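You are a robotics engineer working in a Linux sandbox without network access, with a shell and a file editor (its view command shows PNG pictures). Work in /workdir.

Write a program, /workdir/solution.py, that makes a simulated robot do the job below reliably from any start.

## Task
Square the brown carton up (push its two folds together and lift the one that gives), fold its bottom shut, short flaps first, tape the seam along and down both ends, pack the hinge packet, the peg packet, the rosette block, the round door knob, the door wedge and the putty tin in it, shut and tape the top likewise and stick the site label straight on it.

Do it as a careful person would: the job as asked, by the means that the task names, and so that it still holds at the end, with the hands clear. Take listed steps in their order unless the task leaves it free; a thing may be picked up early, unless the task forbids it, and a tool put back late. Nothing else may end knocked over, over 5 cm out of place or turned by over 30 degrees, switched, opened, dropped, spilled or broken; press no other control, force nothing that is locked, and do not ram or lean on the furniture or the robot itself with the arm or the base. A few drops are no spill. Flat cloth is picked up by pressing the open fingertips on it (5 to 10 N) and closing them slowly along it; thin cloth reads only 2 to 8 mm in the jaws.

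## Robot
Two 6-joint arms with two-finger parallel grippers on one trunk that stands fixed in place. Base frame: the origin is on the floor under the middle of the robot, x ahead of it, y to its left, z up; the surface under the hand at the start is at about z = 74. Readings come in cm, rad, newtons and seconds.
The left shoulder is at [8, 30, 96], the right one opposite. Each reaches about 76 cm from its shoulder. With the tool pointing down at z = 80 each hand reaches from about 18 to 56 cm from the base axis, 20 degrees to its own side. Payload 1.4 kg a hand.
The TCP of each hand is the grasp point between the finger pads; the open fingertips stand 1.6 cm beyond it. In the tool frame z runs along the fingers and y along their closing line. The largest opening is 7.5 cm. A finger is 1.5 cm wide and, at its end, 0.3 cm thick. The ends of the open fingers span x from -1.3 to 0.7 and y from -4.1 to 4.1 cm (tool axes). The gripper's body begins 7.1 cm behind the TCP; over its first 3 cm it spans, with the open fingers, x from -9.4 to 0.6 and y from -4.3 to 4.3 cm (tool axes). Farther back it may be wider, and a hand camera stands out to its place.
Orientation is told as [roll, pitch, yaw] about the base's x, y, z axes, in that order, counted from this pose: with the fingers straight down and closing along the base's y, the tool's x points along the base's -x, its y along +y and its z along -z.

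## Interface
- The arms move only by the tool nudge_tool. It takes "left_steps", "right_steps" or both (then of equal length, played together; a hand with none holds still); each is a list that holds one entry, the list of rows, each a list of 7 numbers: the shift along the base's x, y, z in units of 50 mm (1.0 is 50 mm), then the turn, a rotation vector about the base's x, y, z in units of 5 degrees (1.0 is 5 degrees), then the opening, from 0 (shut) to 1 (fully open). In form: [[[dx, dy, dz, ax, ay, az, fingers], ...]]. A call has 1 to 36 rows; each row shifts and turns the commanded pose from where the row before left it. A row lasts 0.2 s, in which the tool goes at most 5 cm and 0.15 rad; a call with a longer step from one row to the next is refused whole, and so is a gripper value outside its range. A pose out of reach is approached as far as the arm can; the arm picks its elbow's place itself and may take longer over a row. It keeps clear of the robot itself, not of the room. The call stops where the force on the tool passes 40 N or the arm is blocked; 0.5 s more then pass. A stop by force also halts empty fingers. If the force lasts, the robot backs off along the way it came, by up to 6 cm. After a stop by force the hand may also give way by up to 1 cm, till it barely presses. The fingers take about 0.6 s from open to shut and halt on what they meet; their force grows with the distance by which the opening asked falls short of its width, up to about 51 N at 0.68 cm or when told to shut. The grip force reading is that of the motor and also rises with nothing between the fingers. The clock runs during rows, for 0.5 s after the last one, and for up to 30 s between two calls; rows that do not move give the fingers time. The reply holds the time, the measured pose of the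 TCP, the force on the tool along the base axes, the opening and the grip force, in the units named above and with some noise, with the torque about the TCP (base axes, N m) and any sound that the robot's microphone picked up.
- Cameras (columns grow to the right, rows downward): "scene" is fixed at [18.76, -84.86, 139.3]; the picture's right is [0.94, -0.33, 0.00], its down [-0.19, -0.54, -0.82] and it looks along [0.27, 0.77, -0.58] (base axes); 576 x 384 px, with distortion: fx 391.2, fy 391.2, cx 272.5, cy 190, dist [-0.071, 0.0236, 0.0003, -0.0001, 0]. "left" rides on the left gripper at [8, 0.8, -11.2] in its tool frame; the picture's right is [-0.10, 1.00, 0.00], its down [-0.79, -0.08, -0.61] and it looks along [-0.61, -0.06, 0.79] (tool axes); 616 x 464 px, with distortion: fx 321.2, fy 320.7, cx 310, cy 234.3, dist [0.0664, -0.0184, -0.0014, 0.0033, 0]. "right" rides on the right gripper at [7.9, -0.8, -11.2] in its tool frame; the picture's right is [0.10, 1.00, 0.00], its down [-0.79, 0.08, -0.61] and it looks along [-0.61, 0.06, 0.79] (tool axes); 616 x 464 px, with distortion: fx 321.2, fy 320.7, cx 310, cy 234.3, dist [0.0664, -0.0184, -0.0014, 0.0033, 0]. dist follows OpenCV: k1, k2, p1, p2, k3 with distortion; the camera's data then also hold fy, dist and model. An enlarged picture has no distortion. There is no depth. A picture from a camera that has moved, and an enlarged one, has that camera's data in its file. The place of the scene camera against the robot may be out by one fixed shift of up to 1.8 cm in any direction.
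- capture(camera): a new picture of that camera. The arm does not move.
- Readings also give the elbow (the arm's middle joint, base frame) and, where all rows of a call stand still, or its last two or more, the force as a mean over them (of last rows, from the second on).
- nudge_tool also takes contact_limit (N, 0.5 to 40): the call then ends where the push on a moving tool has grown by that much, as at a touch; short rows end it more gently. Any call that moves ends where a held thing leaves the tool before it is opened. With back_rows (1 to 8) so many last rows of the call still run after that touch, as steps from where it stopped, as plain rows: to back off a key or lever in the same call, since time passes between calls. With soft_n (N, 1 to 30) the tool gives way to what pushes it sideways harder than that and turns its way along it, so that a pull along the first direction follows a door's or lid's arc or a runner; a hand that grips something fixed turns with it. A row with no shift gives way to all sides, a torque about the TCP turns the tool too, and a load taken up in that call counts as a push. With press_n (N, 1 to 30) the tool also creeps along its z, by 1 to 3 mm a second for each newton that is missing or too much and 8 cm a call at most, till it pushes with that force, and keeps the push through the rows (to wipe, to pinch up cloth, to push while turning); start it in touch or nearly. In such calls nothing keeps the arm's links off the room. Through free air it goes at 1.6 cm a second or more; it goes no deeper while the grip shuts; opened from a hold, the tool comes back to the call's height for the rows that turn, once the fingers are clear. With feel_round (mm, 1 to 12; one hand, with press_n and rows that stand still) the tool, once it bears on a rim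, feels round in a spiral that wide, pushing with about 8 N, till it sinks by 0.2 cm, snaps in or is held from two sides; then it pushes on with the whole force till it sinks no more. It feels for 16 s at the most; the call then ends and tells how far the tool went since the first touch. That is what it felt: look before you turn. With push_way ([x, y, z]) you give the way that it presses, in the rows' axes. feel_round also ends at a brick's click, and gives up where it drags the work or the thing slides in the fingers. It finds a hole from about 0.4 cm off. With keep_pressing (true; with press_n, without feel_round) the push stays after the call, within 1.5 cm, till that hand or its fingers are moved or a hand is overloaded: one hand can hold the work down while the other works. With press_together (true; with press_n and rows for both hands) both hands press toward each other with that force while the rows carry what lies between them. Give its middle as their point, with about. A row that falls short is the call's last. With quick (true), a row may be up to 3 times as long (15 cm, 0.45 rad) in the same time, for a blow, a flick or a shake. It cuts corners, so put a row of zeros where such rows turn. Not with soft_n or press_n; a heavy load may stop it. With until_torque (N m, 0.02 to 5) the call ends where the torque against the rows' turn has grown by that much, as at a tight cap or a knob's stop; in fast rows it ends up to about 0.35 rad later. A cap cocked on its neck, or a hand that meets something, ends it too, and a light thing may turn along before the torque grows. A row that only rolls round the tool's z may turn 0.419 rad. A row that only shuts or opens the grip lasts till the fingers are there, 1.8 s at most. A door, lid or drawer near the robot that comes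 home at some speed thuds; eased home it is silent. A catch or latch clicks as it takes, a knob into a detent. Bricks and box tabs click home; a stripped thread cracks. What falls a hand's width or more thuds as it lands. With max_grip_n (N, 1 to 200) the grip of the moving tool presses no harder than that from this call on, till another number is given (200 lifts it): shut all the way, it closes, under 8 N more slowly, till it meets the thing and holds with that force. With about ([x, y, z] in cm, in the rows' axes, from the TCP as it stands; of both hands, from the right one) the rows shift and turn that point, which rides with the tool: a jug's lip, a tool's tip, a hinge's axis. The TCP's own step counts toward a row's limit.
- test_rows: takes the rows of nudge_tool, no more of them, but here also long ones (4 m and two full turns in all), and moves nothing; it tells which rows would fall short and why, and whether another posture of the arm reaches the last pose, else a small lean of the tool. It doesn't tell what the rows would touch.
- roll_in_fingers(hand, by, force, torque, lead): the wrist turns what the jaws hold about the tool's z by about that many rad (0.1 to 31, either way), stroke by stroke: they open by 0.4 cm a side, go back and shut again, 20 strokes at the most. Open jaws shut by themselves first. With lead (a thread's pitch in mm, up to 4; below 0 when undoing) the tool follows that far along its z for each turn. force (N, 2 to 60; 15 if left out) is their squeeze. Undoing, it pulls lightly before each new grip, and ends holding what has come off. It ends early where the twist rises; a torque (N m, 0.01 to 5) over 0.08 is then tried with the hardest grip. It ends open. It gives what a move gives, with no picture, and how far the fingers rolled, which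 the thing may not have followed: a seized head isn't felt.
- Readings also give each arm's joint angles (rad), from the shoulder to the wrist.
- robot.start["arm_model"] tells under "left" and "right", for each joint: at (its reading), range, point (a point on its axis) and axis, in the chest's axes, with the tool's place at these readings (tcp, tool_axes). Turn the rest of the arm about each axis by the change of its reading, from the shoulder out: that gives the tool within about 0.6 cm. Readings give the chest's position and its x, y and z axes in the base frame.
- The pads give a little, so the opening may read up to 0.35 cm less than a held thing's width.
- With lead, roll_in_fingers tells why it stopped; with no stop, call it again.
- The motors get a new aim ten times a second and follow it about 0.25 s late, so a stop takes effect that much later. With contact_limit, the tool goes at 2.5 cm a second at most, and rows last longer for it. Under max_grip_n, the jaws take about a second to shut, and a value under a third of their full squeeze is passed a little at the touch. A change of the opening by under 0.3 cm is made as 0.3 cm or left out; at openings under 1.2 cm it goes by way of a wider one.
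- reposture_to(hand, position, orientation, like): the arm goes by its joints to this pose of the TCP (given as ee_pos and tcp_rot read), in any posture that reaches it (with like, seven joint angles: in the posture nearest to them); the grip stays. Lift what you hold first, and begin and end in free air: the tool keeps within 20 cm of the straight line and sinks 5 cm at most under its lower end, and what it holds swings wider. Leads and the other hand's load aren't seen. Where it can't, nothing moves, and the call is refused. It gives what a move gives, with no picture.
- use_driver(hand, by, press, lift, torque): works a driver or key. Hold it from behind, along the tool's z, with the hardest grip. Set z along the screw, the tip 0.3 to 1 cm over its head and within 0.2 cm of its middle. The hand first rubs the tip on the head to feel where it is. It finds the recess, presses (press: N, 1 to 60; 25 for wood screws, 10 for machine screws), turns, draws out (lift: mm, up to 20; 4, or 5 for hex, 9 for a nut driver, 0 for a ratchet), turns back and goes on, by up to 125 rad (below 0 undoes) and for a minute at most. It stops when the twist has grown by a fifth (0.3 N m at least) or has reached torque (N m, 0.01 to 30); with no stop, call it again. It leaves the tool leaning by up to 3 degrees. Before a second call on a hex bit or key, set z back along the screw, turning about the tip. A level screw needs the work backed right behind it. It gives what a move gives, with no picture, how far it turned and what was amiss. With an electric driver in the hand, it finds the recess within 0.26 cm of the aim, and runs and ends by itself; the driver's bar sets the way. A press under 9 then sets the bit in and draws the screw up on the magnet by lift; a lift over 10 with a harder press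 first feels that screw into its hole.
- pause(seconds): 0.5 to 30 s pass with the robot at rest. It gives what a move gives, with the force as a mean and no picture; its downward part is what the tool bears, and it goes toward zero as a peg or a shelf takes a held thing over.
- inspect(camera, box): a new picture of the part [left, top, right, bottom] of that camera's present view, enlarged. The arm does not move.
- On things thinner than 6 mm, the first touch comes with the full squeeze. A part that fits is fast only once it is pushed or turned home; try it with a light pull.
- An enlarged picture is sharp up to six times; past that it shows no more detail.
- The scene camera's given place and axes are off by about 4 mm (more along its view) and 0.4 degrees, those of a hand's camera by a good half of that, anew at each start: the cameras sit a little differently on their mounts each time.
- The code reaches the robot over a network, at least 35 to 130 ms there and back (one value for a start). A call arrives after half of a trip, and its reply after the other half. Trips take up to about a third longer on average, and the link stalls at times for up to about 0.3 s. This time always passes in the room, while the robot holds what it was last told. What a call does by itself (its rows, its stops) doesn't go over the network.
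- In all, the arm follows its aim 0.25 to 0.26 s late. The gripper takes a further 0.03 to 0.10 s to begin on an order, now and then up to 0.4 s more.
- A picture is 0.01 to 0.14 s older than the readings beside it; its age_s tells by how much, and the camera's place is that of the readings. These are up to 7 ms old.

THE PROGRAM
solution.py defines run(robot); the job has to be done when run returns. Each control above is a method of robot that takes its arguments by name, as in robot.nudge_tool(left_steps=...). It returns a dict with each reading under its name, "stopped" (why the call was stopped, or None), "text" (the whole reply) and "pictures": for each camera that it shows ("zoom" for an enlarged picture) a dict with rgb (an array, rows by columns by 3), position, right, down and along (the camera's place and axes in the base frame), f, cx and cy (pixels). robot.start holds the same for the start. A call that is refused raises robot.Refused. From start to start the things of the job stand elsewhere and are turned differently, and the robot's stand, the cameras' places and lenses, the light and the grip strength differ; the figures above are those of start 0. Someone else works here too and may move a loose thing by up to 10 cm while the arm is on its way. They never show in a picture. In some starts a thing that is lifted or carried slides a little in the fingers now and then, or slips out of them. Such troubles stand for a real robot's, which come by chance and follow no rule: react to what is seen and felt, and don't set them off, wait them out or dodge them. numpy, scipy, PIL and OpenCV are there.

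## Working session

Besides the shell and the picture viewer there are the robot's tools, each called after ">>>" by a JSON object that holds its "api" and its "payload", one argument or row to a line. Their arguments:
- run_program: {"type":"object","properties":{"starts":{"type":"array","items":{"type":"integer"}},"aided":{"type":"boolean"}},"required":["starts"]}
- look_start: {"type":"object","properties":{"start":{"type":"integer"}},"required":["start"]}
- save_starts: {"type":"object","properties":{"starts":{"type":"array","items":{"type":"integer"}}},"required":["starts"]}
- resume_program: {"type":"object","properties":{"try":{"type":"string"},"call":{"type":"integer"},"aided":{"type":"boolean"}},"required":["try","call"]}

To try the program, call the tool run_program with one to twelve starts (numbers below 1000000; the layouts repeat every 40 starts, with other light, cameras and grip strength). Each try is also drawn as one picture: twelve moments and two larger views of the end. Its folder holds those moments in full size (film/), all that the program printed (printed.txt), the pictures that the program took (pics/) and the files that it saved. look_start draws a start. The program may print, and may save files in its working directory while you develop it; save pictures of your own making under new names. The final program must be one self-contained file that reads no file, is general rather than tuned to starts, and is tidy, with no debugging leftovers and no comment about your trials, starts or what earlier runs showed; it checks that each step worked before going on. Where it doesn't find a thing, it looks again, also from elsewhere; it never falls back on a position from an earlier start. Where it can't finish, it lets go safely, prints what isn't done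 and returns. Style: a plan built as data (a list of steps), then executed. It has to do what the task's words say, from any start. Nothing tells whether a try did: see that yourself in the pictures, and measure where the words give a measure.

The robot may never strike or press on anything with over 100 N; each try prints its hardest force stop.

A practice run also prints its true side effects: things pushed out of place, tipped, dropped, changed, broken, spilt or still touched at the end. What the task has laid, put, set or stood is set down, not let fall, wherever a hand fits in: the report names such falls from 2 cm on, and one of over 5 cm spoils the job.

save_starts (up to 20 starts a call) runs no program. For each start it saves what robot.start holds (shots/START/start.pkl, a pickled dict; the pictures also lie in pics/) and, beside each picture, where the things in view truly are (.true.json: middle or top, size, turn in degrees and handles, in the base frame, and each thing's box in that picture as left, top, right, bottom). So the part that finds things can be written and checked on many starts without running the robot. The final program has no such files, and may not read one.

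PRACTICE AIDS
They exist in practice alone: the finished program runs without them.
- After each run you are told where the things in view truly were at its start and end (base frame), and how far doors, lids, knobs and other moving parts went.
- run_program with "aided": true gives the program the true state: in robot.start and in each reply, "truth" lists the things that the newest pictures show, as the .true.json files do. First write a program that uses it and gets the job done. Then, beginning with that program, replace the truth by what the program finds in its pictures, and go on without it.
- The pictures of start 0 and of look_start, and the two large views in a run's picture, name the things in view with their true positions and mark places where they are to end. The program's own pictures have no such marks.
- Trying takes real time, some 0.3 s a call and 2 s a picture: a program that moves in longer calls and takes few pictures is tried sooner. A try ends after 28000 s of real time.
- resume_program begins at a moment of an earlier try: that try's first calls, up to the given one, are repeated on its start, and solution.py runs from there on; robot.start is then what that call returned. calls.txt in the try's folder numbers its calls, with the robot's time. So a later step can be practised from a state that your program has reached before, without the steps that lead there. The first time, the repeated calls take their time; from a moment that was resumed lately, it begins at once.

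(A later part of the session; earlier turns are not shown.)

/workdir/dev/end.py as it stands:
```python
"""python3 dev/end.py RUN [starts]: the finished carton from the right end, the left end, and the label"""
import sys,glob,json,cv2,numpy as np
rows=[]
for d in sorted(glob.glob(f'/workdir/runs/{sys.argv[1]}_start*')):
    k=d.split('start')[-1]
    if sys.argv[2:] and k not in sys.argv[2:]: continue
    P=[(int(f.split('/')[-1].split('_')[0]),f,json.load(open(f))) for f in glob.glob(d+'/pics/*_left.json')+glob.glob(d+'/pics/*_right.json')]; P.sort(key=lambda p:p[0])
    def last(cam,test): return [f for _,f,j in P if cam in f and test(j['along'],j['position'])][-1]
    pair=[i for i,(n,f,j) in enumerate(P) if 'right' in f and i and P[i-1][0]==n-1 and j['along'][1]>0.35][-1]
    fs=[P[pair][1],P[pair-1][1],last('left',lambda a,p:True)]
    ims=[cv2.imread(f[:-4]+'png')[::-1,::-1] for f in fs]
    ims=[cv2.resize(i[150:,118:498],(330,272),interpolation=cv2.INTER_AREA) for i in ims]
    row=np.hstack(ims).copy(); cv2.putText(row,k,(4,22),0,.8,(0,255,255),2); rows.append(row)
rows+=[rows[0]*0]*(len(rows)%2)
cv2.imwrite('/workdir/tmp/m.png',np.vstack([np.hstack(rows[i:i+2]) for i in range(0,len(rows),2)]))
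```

```bash
cd /workdir; python3 dev/end.py 142; cat src/d_see.py
```

```text
# ---------------------------------------------------------------- finding the things

CELL, FAINT = 0.4, -0.07
AHEAD, ACROSS = np.arange(12, 80, CELL), np.arange(-76, 76, CELL)
BENDS = {'skew': vec(15, 0, 0, 0, 0), 'short flaps': vec(0, 20, 20, 0, 0), 'long flaps': vec(0, 0, 0, 15, 15)}


def table_tones(views):
    """The tones of the table in one camera's pictures: of all that lies on it, it is the plainest."""
    grid = sheet(line(40, 66, 27), line(-45, 60, 100), TABLE)
    seen = np.vstack([tones(view.sample(view.rgb, grid))[view.sample(view.free, grid) > 250] for view in views])
    middle = np.median(seen[seen[:, 1] - seen[:, 2] < np.median(seen[:, 1] - seen[:, 2])], 0)
    for _ in range(3):
        middle = np.median(seen[norm(seen[:, 1:] - middle[1:]) < 0.07], 0)
    return middle


def lies_in(thing, other):
    """Whether the middle or one of the ends of a thing lies in another."""
    half = 0 if isinstance(thing, Carton) else (thing.size[0] - thing.size[1]) / 2
    points = [level(thing.centre, TABLE + 0.3)] + [thing.centre + s * half * thing.axes[:, 0] for s in (1, -1) if half]
    return other.block().distance(np.array(points)).min() <= 0


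def best_fit(guesses, views, spread, others):
    """The best fit from several first guesses, each in the pictures that show it best; none may lie in another thing."""
    faces, best = [other.shape()[0] for other in others], (guesses[0], -1.0)
    for guess in guesses:
        probe = Probe(guess)
        ranked = sorted(views, key=lambda view: -probe.weights(guess, view, faces)[0].sum() / norm(guess.centre - view.eye))
        turns = isinstance(guess, Carton) or guess.fallen or TURNS.get(guess.name, 1) > 0
        thing, merit = fit(guess, ranked[:5], np.r_[spread[:2], spread[2] * turns, spread[3:]], others)
        if merit > best[1] and not any(lies_in(thing, other) for other in others):
            best = thing, merit
    return best


def upright(name, place):
    return [Thing(SIZES[name], place, yaw, name=name) for yaw in range(0, TURNS[name], 90) or [0]]


def on_its_side(name, place):
    rolls = {'door wedge': (90, -90), 'round door knob': (85, -85)}.get(name, [90])
    return [Thing(SIZES[name], place, yaw, name=name, tilt=(roll, 0)).resting()
            for roll in rolls for yaw in range(0, max(180, TURNS[name]), 60)]


class Survey:
    """Pictures of the whole table, merged into views from above. After an upset, a thing may lie on its side."""

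    def __init__(self, views, upset=False):
        self.views, self.upset, self.tops = views, upset, {}

    def from_above(self, height):
        """The tones that most pictures agree on at a height, on a level grid; not a number where none shows it."""
        if height not in self.tops:
            grid, layers = sheet(AHEAD, ACROSS, TABLE + height), []
            for view in self.views:
                shown = (norm(grid - view.eye) < 3 * (view.eye[2] - TABLE - height)) & (view.sample(view.free, grid) > 250)
                layers.append(np.where(shown[..., None], tones(view.sample(view.rgb, grid)) - view.table, np.nan))
            self.tops[height] = np.ma.median(np.ma.masked_invalid(layers), 0).filled(np.nan)
        return self.tops[height]

    def edges(self):
        """How near the table comes to the robot, and how far it goes to the right and to the left."""
        def onset(strip, count):
            return np.argmax(np.convolve(strip, [1] * 8 + [-1] * 8, 'same')[:count])

        bare = np.nan_to_num(likeness(self.from_above(0), 'table'), nan=-1) > 0
        front = np.mean([AHEAD[onset(bare[:, np.abs(ACROSS - y) < 10].mean(1), 75)] for y in (-35, 35)])
        strip = bare[(AHEAD > front + 2) & (AHEAD < 70)].mean(0)
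        return front, ACROSS[onset(strip, 85)], ACROSS[-1 - onset(strip[::-1], 70)]

    def patches(self, height, paint, size, allowed):
        """The middles of the patches that suit a paint better than their surroundings do, the best one first."""
        like = np.nan_to_num(likeness(self.from_above(height), paint), nan=-1).astype(np.float32)
        inner, outer = (cv2.GaussianBlur(like, (0, 0), width / CELL) for width in (size / 3, size))
        like, grid = inner - 0.8 * outer - 3 * ~allowed, sheet(AHEAD, ACROSS, TABLE)
        for _ in range(4):
            middle = grid[np.unravel_index(like.argmax(), like.shape)]
            like[norm(grid - middle) < size + 2] = -9
            yield middle

    def guesses(self, name, allowed):
        """For each likely place of a thing, the ways in which it may lie there."""
        if name == 'carton':
            return ([Carton(p, 8, -90, -88)] for p in self.patches(0, 'card', 22, allowed))
        if name == 'gun':
            return ([Thing(SIZES[name], p - turn(Z, yaw) @ ROLL, yaw, name=name) for yaw in range(0, 360, 90)]
                    for p in self.patches(4, 'orange', 9, allowed))
        if name == 'feeder':
            return ([Thing(SIZES[name], p, yaw, name=name) for yaw in (-20, 15)]
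                    for p in self.patches(7.5, 'white', 8, allowed & (ACROSS < -15) & (AHEAD < 70)[:, None]))
        return (upright(name, p) + on_its_side(name, p) * self.upset for p in self.patches(2.3, SHAPES[name][0][2][0], 4, allowed))

    def seek(self, name, others, edges, near=NONE, within=np.inf):
        """Finds a thing on the table by its paint; returns it with the merit of its fit."""
        grid, (front, right, left) = sheet(AHEAD, ACROSS, TABLE), edges
        x, y = grid[..., 0], grid[..., 1]
        allowed = np.all([x > front, x < 77, y > right, y < left, norm(grid - level(near, TABLE)) < within]
                         + [other.block().distance(grid) > 0.5 for other in others], 0)
        fits = []
        for guesses in self.guesses(name, allowed):
            fits.append(best_fit(guesses, self.views, [2, 2, 25], others))
            if fits[-1][1] > 0.1:
                break
        return max(fits, key=lambda found: found[1])


def others_than(bot, name):
    return [thing for other, thing in bot.things.items() if other != name and other not in bot.lost]


def look_round(bot, hands, shift):
    """New pictures of the whole table, from those postures of the survey, shifted a little, that are free."""
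    views = []
    for degrees in SURVEY:
        poses = {h: posture(h, np.add(degrees, [shift, 0, -abs(shift), 0, 0, 0])) for h in hands}
        poses = {h: (*pose, bot.arm[h].idle()) for h, pose in poses.items() if clearance(bot, h, pose, 7.5, blocks_of(bot)) > 3}
        if poses:
            travel(bot, **poses)
            views += [bot.look(h) for h in poses]
    travel(bot, **{h: (*posture(h, REST), bot.arm[h].idle()) for h in hands})
    return views


def take_stock(bot):
    """Finds the edges of the table and all things of the job."""
    survey = Survey(bot.known['survey'])
    edges = bot.known['edges'] = survey.edges()
    bot.known['work place'] = vec(np.clip(edges[0] + 11, 39, 45), 0, TABLE)
    for name in ('carton', 'gun', 'feeder', *ITEMS):
        bot.things.pop(name, None)
        thing, merit = None, -1.0
        for shift in (0, -10, -22):
            survey = Survey(survey.views + look_round(bot, HANDS, shift)) if shift else survey
            thing, merit = max((thing, merit), survey.seek(name, others_than(bot, name), edges), key=lambda found: found[1])
            seen(bot, name, thing, merit)
            if merit > 0:
                break
        require(merit > FAINT, f'the {name} is not found')
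        bot.things[name] = thing
    bot.known['squaring place'] = squaring_place(bot)
    del bot.known['survey']


def play_of(box, bends):
    """By how much the skew and the upper flaps of the carton may differ from what is expected. Tape keeps it from skewing."""
    play = sum((BENDS[bend] for bend in bends), np.r_[0, 4 * (box.upper < 80)] * (box.skew > -80))
    return play * np.r_[box.lower[0] < 45, np.ones(4)]


def refit(bot, name, views, bends=(), guess=None, least=0.0):
    """Looks for a thing where it is expected and, since it may have been moved, round about. True if it is there."""
    guess, others = guess or bot.things[name], others_than(bot, name)
    give = play_of(guess, bends) if name == 'carton' else [6 * (name in ITEMS)]
    spreads = ((1.5, 6), (5, 16)) if least >= 0 else ((1.5, 6),)
    thing, merit = max((best_fit([guess], views, np.r_[shift, shift, angle, give], others) for shift, angle in spreads),
                       key=lambda found: found[1])
    seen(bot, name, thing, merit, views)
    if merit > least:
        bot.things[name] = thing if name == 'carton' else thing.resting()
        bot.known['last views'] = views
    return merit > least


def watch(bot, name, hands, aside, nearer=0, steeper=0):
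    """Takes the hands to where their cameras see a thing well, and takes a picture with each."""
    thing, blocks, goals = bot.things[name], blocks_of(bot), {}
    target = level(thing.centre, min(thing.centre[2], 85))
    for h in hands:
        if name == 'carton':
            bearing, slope, distance = -55 * SIDE[h], 38, 47
        else:
            bearing, slope, distance = heading(target - vec(6, 30 * SIDE[h], 0)), 60, 36
        bearing, slope, distance = bearing + aside, slope + steeper, distance - nearer
        options = [(eyeing(target, bearing + 15 * i, slope + 10 * j, distance + 6 * k), i * i + j * j + k * k)
                   for i in range(-2, 3) for j in range(-2, 3) for k in (-1, 0, 1, 2)]
        options.sort(key=lambda option: option[1] + 200 * max(0, 0.1 - joints(h, *option[0])[1]))
        poses = [pose for pose, _ in options if own_room(h, pose) > 3][:30]
        goals[h] = (*max(poses, key=lambda pose: min(3, clearance(bot, h, pose, 7.5, blocks))), bot.arm[h].idle())
    travel(bot, **goals)
    return [bot.look(h) for h in hands]


def find(bot, name, *bends, hands=HANDS):
    """Finds a thing anew: from where it is best seen, then from other sides, then by a search."""
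    views = []
    for aside in (0, 25, -25):
        views += watch(bot, name, hands, aside)
        if refit(bot, name, views, bends):
            return bot.things[name]
    if name == 'carton':
        box, before = bot.things[name], bot.known['carton before']
        mishaps = [before, box.but(pitch=-90 - box.pitch), *(box.but(yaw=box.yaw + angle) for angle in (45, 90, -45))]
        found = any(refit(bot, name, views, bends, guess, 0.03) for guess in mishaps)
    else:
        found = search(bot, name, hands, 17)
    require(found or refit(bot, name, views[:len(hands)], bends, least=FAINT), f'the {name} is not found')
    return bot.things[name]


def search(bot, name, hands, within):
    """Looks for a thing round about where it last was. True if it is found."""
    views, last = [], bot.things[name]
    for shift in (0, -12):
        views += look_round(bot, hands, shift)
        bot.things[name], merit = Survey(views, True).seek(name, others_than(bot, name), bot.known['edges'], last.centre, within)
        seen(bot, name, bot.things[name], merit, views)
        if merit > FAINT and make_out(bot, name) if name in ITEMS else merit > 0:
            return True
        bot.things[name] = last
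    return False


def make_out(bot, name):
    """Looks closely whether a thing is upright or has fallen over; what the fingers have felt counts too. True if it is there."""
    def merit_in_each(thing):
        return np.mean([best_fit([thing], [view], [0.6, 0.6, 3], others)[1] for view in views])

    views, others = [view for aside in (35, -35, 0) for view in watch(bot, name, ['left'], aside, 10)], others_than(bot, name)
    ways = [best_fit(guesses(name, bot.things[name].centre), views, [2, 2, 25], others)[0] for guesses in (upright, on_its_side)]
    thing, merit = max(((thing, merit_in_each(thing)) for thing in ways),
                       key=lambda found: found[1] - 0.05 * bot.misgrips.count((name, found[0].fallen)))
    note('   ways', name, [round(merit_in_each(way), 3) for way in ways], 'truth', bot.robot.truth.get(name)); seen(bot, name, thing, merit, views)
    if merit > 0:
        bot.things[name] = thing
    return merit > 0


def alike(before, after, period):
    return norm(after.centre - before.centre) < 1.5 and abs(wrap(after.yaw - before.yaw, period or 1)) < 12


def approach(bot, name, plan, refine=True):
    """Takes the hands to where the plan has them hover, and looks once more; follows a thing that has been moved."""
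    period = 360 if name in ITEMS and bot.things[name].fallen else TURNS.get(name, 360)
    for _ in range(4):
        before, hover = bot.things[name], plan()[0]
        travel(bot, **hover)
        if not refit(bot, name, [bot.look(h) for h in hover]) or not alike(before, bot.things[name], period):
            find(bot, name, hands=list(hover))
            travel(bot, **plan()[0])
        elif not refine:
            bot.things[name] = before
        if alike(before, bot.things[name], period):
            return plan()
    raise Trouble(f'the {name} does not stay in one place')
```

View /workdir/runs/142_start450/film.png

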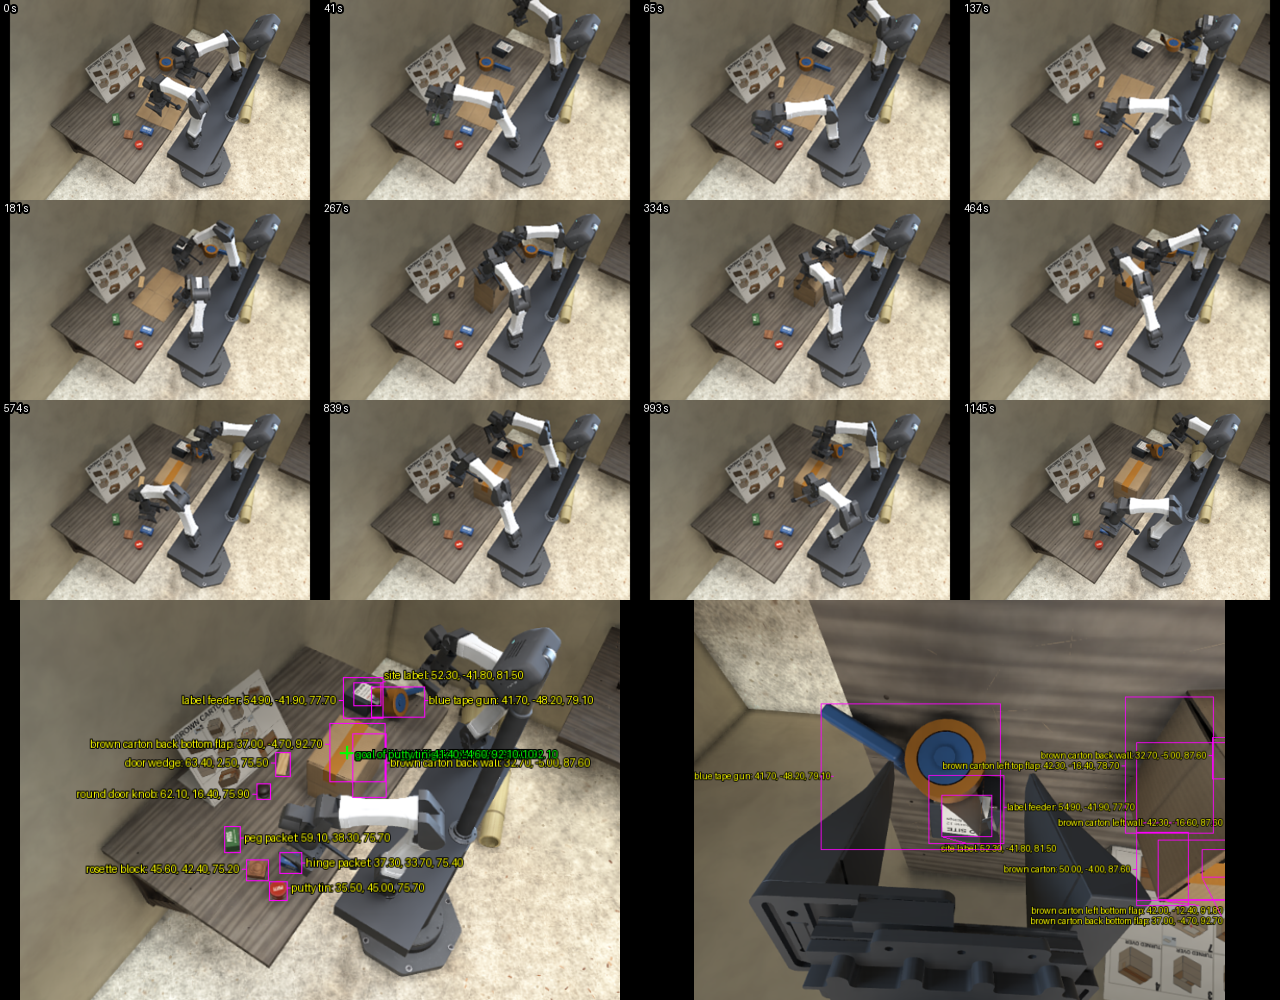

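View /workdir/tmp/m.png

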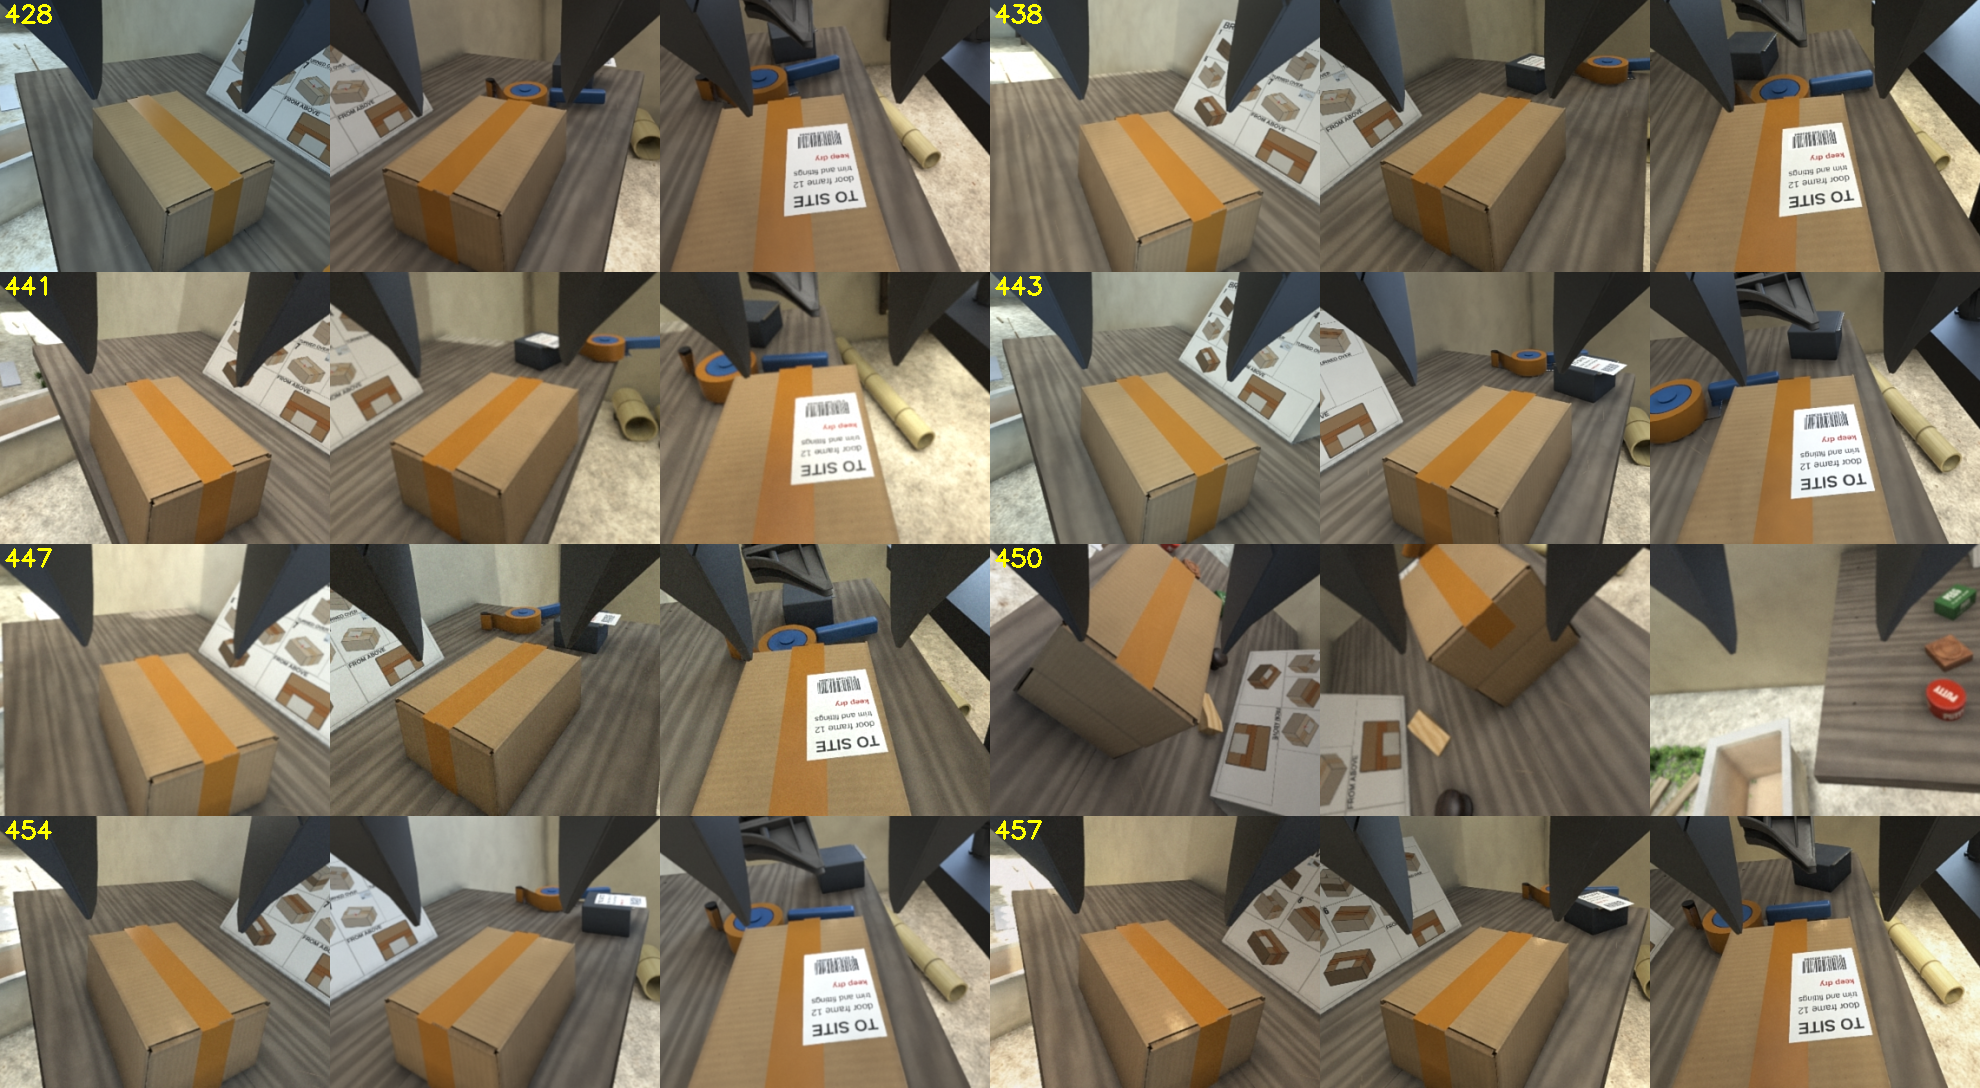

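>>> {"api": "run_program", "payload": {
  "starts": [460,465,469]
}}

```text
start 460: the program ran to its end; ended at 1576 s after 731 calls; force stops 0; side effects: none; picture: runs/143_start460/film.png
truly, at the start (base frame, cm): brown carton middle [37.2, 19.0, 74.2], turned -79.0 degrees; hinge packet middle [45.7, 47.6, 75.4], turned -4.0 degrees; brown carton inside top [32.8, 18.2, 82.8], turned -79.0 degrees; peg packet middle [47.4, 38.0, 75.7], turned -167.0 degrees; rosette block middle [57.5, 17.5, 75.2], turned -86.0 degrees; round door knob middle [36.4, 40.3, 75.9], turned 135.0 degrees; door wedge middle [60.1, 30.5, 75.5], turned 167.0 degrees; putty tin middle [33.9, 58.3, 75.7], turned 105.0 degrees; site label middle [34.5, -38.2, 81.5], turned -69.0 degrees; brown carton back bottom flap middle [31.1, 0.6, 75.2], turned to 0.0 degrees (shut 90.0, open 0.0); brown carton back wall middle [40.3, 2.3, 75.2], turned to 178.0 degrees (shut 90.0, open 0.0); brown carton front bottom flap middle [28.0, 17.3, 74.2], turned to 0.0 degrees (shut 90.0, open 0.0); brown carton left wall middle [36.6, 22.5, 74.9], turned to 2.0 degrees (shut 90.0, open 0.0); brown carton left bottom flap middle [27.7, 20.8, 74.9], turned to 0.0 degrees (shut 90.0, open 0.0); brown carton left top flap middle [45.4, 24.1, 74.9], turned to 0.0 degrees (shut 90.0, open 0.0); brown carton back top flap middle [49.6, 4.1, 75.2], turned to 0.0 degrees (shut 90.0, open 0.0)
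truly, at the end (base frame, cm): brown carton middle [49.6, 5.7, 79.2], turned -86.0 degrees; site label middle [37.0, 4.8, 84.5], turned 4.0 degrees; label feeder middle [36.9, -37.2, 77.7], turned -69.0 degrees; brown carton left wall middle [40.0, 17.1, 79.2], turned to 88.9 degrees (shut 90.0, open 0.0); brown carton left top flap middle [40.4, 12.8, 83.9], turned to 89.9 degrees (shut 90.0, open 0.0); brown carton back top flap middle [36.6, 4.5, 84.3], turned to 90.2 degrees (shut 90.0, open 0.0); brown carton back wall middle [32.3, 4.2, 79.2], turned to 91.1 degrees (shut 90.0, open 0.0); brown carton right wall middle [41.8, -7.2, 79.2], turned to 88.9 degrees (shut 90.0, open 0.0); brown carton front top flap middle [45.3, 5.4, 84.3], turned to 90.1 degrees (shut 90.0, open 0.0); blue tape gun middle [51.3, -17.2, 76.9], turned -5.0 degrees; brown carton right top flap middle [41.4, -2.9, 83.7], turned to 92.2 degrees (shut 90.0, open 0.0)
truly, parts that move: brown carton back bottom flap turns from 90 (shut) to 0 (open) degrees: 0 at the start, -1.4 to 90.6 on the way, 90 at the end; brown carton back wall turns from 90 (shut) to 0 (open) degrees: 178 at the start, 45 to 178 on the way, 91.1 at the end; brown carton front bottom flap turns from 90 (shut) to 0 (open) degrees: 0 at the start, -0.1 to 90.6 on the way, 90 at the end; brown carton left wall turns from 90 (shut) to 0 (open) degrees: 2 at the start, 2 to 129.8 on the way, 88.9 at the end; brown carton left bottom flap turns from 90 (shut) to 0 (open) degrees: 0 at the start, 0 to 163.3 on the way, 89.7 at the end; brown carton left top flap turns from 90 (shut) to 0 (open) degrees: 0 at the start, -0.8 to 140.7 on the way, 89.9 at the end; brown carton back top flap turns from 90 (shut) to 0 (open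) degrees: 0 at the start, -0.9 to 90.4 on the way, 90.2 at the end; brown carton front top flap turns from 90 (shut) to 0 (open) degrees: 0 at the start, -0.2 to 90.4 on the way, 90.1 at the end
The carton is packed, taped and labelled.

start 465: the program ran to its end; ended at 1753 s after 848 calls; force stops 0; side effects: none; picture: runs/143_start465/film.png
truly, at the start (base frame, cm): brown carton middle [43.2, 1.7, 74.2], turned -65.0 degrees; hinge packet middle [70.1, 26.4, 75.4], turned -50.0 degrees; brown carton inside top [39.1, -0.2, 82.8], turned -65.0 degrees; peg packet middle [47.4, 32.6, 75.7], turned -178.0 degrees; rosette block middle [46.5, 22.1, 75.2], turned -108.0 degrees; round door knob middle [36.4, 37.7, 75.9], turned -37.0 degrees; door wedge middle [57.1, 19.2, 75.5], turned 11.0 degrees; putty tin middle [57.3, 35.9, 75.7], turned -143.0 degrees; site label middle [36.9, -51.4, 81.5], turned -107.0 degrees; brown carton front bottom flap middle [34.7, -2.3, 74.2], turned to 0.0 degrees (shut 90.0, open 0.0); brown carton left bottom flap middle [33.5, 1.1, 74.9], turned to 0.0 degrees (shut 90.0, open 0.0); brown carton back bottom flap middle [41.8, -17.7, 75.2], turned to 0.0 degrees (shut 90.0, open 0.0); brown carton left wall middle [41.7, 4.9, 74.9], turned to 2.0 degrees (shut 90.0, open 0.0); brown carton right bottom flap middle [43.6, -20.7, 74.5], turned to -0.0 degrees (shut 90.0, open 0.0); brown carton back wall middle [50.3, -13.8, 75.2], turned to 178.0 degrees (shut 90.0, open 0.0); brown carton left top flap middle [49.9, 8.6, 74.9], turned to 0.0 degrees (shut 90.0, open 0.0)
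truly, at the end (base frame, cm): brown carton middle [50.7, -4.7, 79.2], turned -92.0 degrees; site label middle [38.0, -4.3, 84.5], turned -1.0 degrees; label feeder middle [39.3, -52.1, 77.7], turned -107.0 degrees; brown carton right wall middle [41.6, -16.8, 79.2], turned to 88.9 degrees (shut 90.0, open 0.0); brown carton right top flap middle [41.7, -12.5, 83.7], turned to 93.0 degrees (shut 90.0, open 0.0); blue tape gun middle [54.1, -33.5, 76.9], turned -11.0 degrees; brown carton back top flap middle [37.6, -4.6, 84.3], turned to 90.2 degrees (shut 90.0, open 0.0); brown carton back wall middle [33.3, -4.5, 79.2], turned to 91.1 degrees (shut 90.0, open 0.0); brown carton front top flap middle [46.3, -4.6, 84.3], turned to 90.1 degrees (shut 90.0, open 0.0); brown carton left top flap middle [42.3, 3.2, 83.9], turned to 89.9 degrees (shut 90.0, open 0.0)
truly, parts that move: brown carton front bottom flap turns from 90 (shut) to 0 (open) degrees: 0 at the start, -0.2 to 90.5 on the way, 90 at the end; brown carton left bottom flap turns from 90 (shut) to 0 (open) degrees: 0 at the start, 0 to 164.1 on the way, 89.7 at the end; brown carton back bottom flap turns from 90 (shut) to 0 (open) degrees: 0 at the start, -2.2 to 90.5 on the way, 90 at the end; brown carton left wall turns from 90 (shut) to 0 (open) degrees: 2 at the start, 2 to 131.6 on the way, 88.9 at the end; brown carton right bottom flap turns from 90 (shut) to 0 (open) degrees: -0 at the start, -0.6 to 164.2 on the way, 89.7 at the end; brown carton back wall turns from 90 (shut) to 0 (open) degrees: 178 at the start, 45 to 178 on the way, 91.1 at the end; brown carton left top flap turns from 90 (shut) to 0 (open) degrees: 0 at the start, 0 to 140.7 on the way, 89.9 at the end; brown carton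 front top flap turns from 90 (shut) to 0 (open) degrees: 0 at the start, -0.8 to 90.3 on the way, 90.1 at the end
Trying again to pack thing 4 of 6: the hinge packet is not rightly in the fingers.
The carton is packed, taped and labelled.

start 469: the program ran to its end; ended at 1733 s after 825 calls; force stops 0; side effects: none; picture: runs/143_start469/film.png
truly, at the start (base frame, cm): brown carton middle [48.5, 9.0, 74.2], turned -90.0 degrees; hinge packet middle [43.5, 27.4, 75.4], turned 147.0 degrees; brown carton inside top [44.0, 9.0, 82.8], turned -90.0 degrees; peg packet middle [38.7, 46.0, 75.7], turned 39.0 degrees; rosette block middle [69.1, 27.3, 75.2], turned 103.0 degrees; round door knob middle [50.9, 46.9, 75.9], turned 70.0 degrees; door wedge middle [68.5, 20.1, 75.5], turned -172.0 degrees; putty tin middle [63.9, 40.0, 75.7], turned -46.0 degrees; site label middle [47.0, -45.0, 81.5], turned -90.0 degrees; brown carton back bottom flap middle [39.1, -8.0, 75.2], turned to 0.0 degrees (shut 90.0, open 0.0); brown carton right bottom flap middle [39.5, -11.5, 74.5], turned to -0.0 degrees (shut 90.0, open 0.0); brown carton front bottom flap middle [39.1, 9.0, 74.2], turned to 0.0 degrees (shut 90.0, open 0.0); brown carton left bottom flap middle [39.5, 12.5, 74.9], turned to 0.0 degrees (shut 90.0, open 0.0); brown carton back wall middle [48.5, -8.0, 75.2], turned to 178.0 degrees (shut 90.0, open 0.0); brown carton right wall middle [48.5, -11.5, 74.5], turned to 2.0 degrees (shut 90.0, open 0.0); brown carton left wall middle [48.5, 12.5, 74.9], turned to 2.0 degrees (shut 90.0, open 0.0)
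truly, at the end (base frame, cm): brown carton middle [49.6, -5.2, 79.2], turned -90.0 degrees; site label middle [36.9, -5.5, 84.5], turned 0.0 degrees; label feeder middle [49.6, -45.0, 77.7], turned -90.0 degrees; brown carton right wall middle [40.9, -17.5, 79.2], turned to 88.8 degrees (shut 90.0, open 0.0); brown carton right top flap middle [40.8, -13.2, 83.7], turned to 93.4 degrees (shut 90.0, open 0.0); blue tape gun middle [51.7, -30.3, 76.9], turned 6.0 degrees; brown carton back top flap middle [36.6, -5.5, 84.3], turned to 90.3 degrees (shut 90.0, open 0.0); brown carton back wall middle [32.3, -5.4, 79.2], turned to 91.2 degrees (shut 90.0, open 0.0); brown carton front top flap middle [45.3, -5.2, 84.3], turned to 90.1 degrees (shut 90.0, open 0.0)
truly, parts that move: brown carton back bottom flap turns from 90 (shut) to 0 (open) degrees: 0 at the start, -2.5 to 90.5 on the way, 90 at the end; brown carton right bottom flap turns from 90 (shut) to 0 (open) degrees: -0 at the start, -1.5 to 165.3 on the way, 89.7 at the end; brown carton front bottom flap turns from 90 (shut) to 0 (open) degrees: 0 at the start, -0.1 to 90.4 on the way, 90 at the end; brown carton left bottom flap turns from 90 (shut) to 0 (open) degrees: 0 at the start, -1 to 162.2 on the way, 89.7 at the end; brown carton back wall turns from 90 (shut) to 0 (open) degrees: 178 at the start, 45 to 178 on the way, 91.2 at the end; brown carton right wall turns from 90 (shut) to 0 (open) degrees: 2 at the start, 2 to 135 on the way, 88.8 at the end; brown carton left wall turns from 90 (shut) to 0 (open) degrees: 2 at the start, 2 to 132.2 on the way, 88.8 at the end; brown carton left top flap turns from 90 (shut) to 0 (open) degrees: 0 at the start, 0 to 140.8 on the way, 90 at the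 end
Trying again to pack thing 5 of 6: the round door knob has slipped from the fingers.
The carton is packed, taped and labelled.
```

```bash
cd /workdir; python3 dev/end.py 143; cmp solution.py runs/143_start469/solution.py && echo same
```

```text
same
```

View /workdir/tmp/m.png

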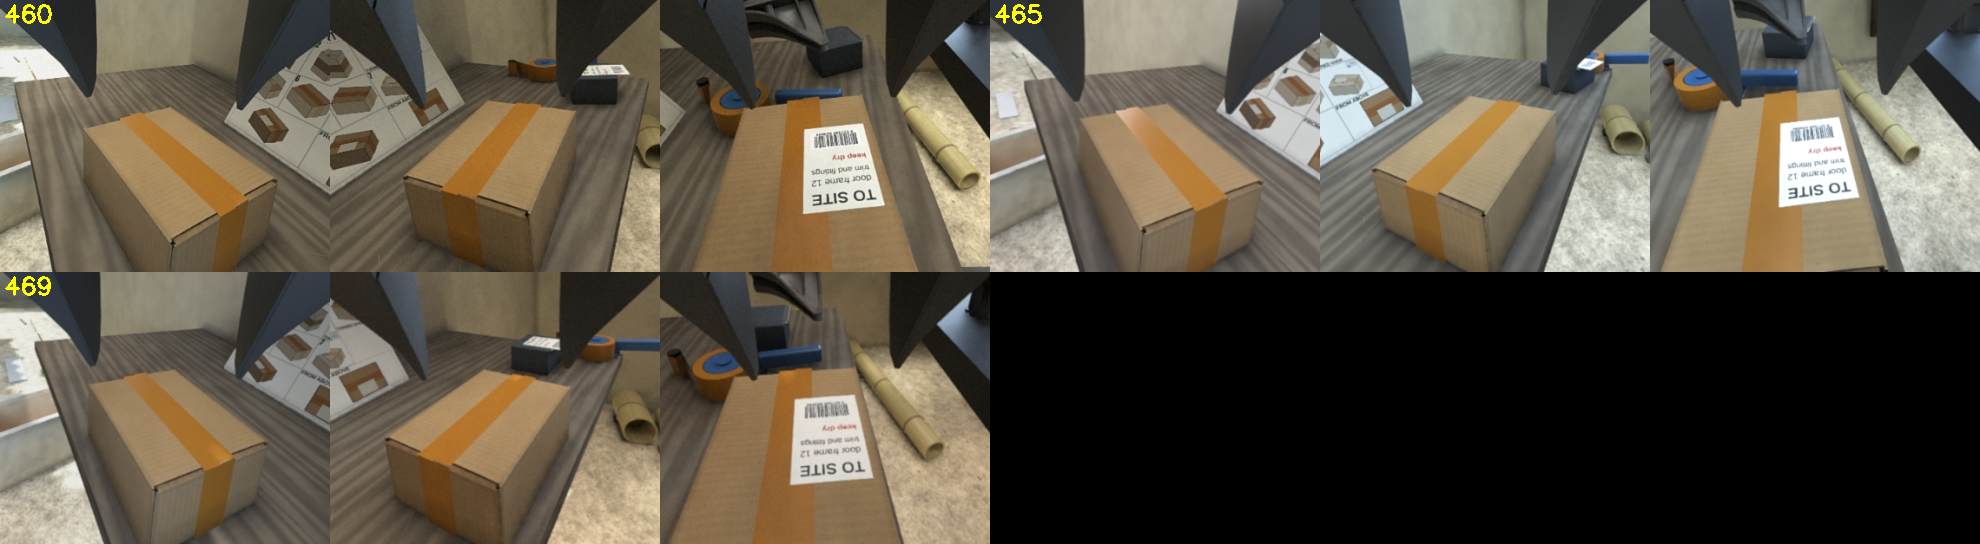

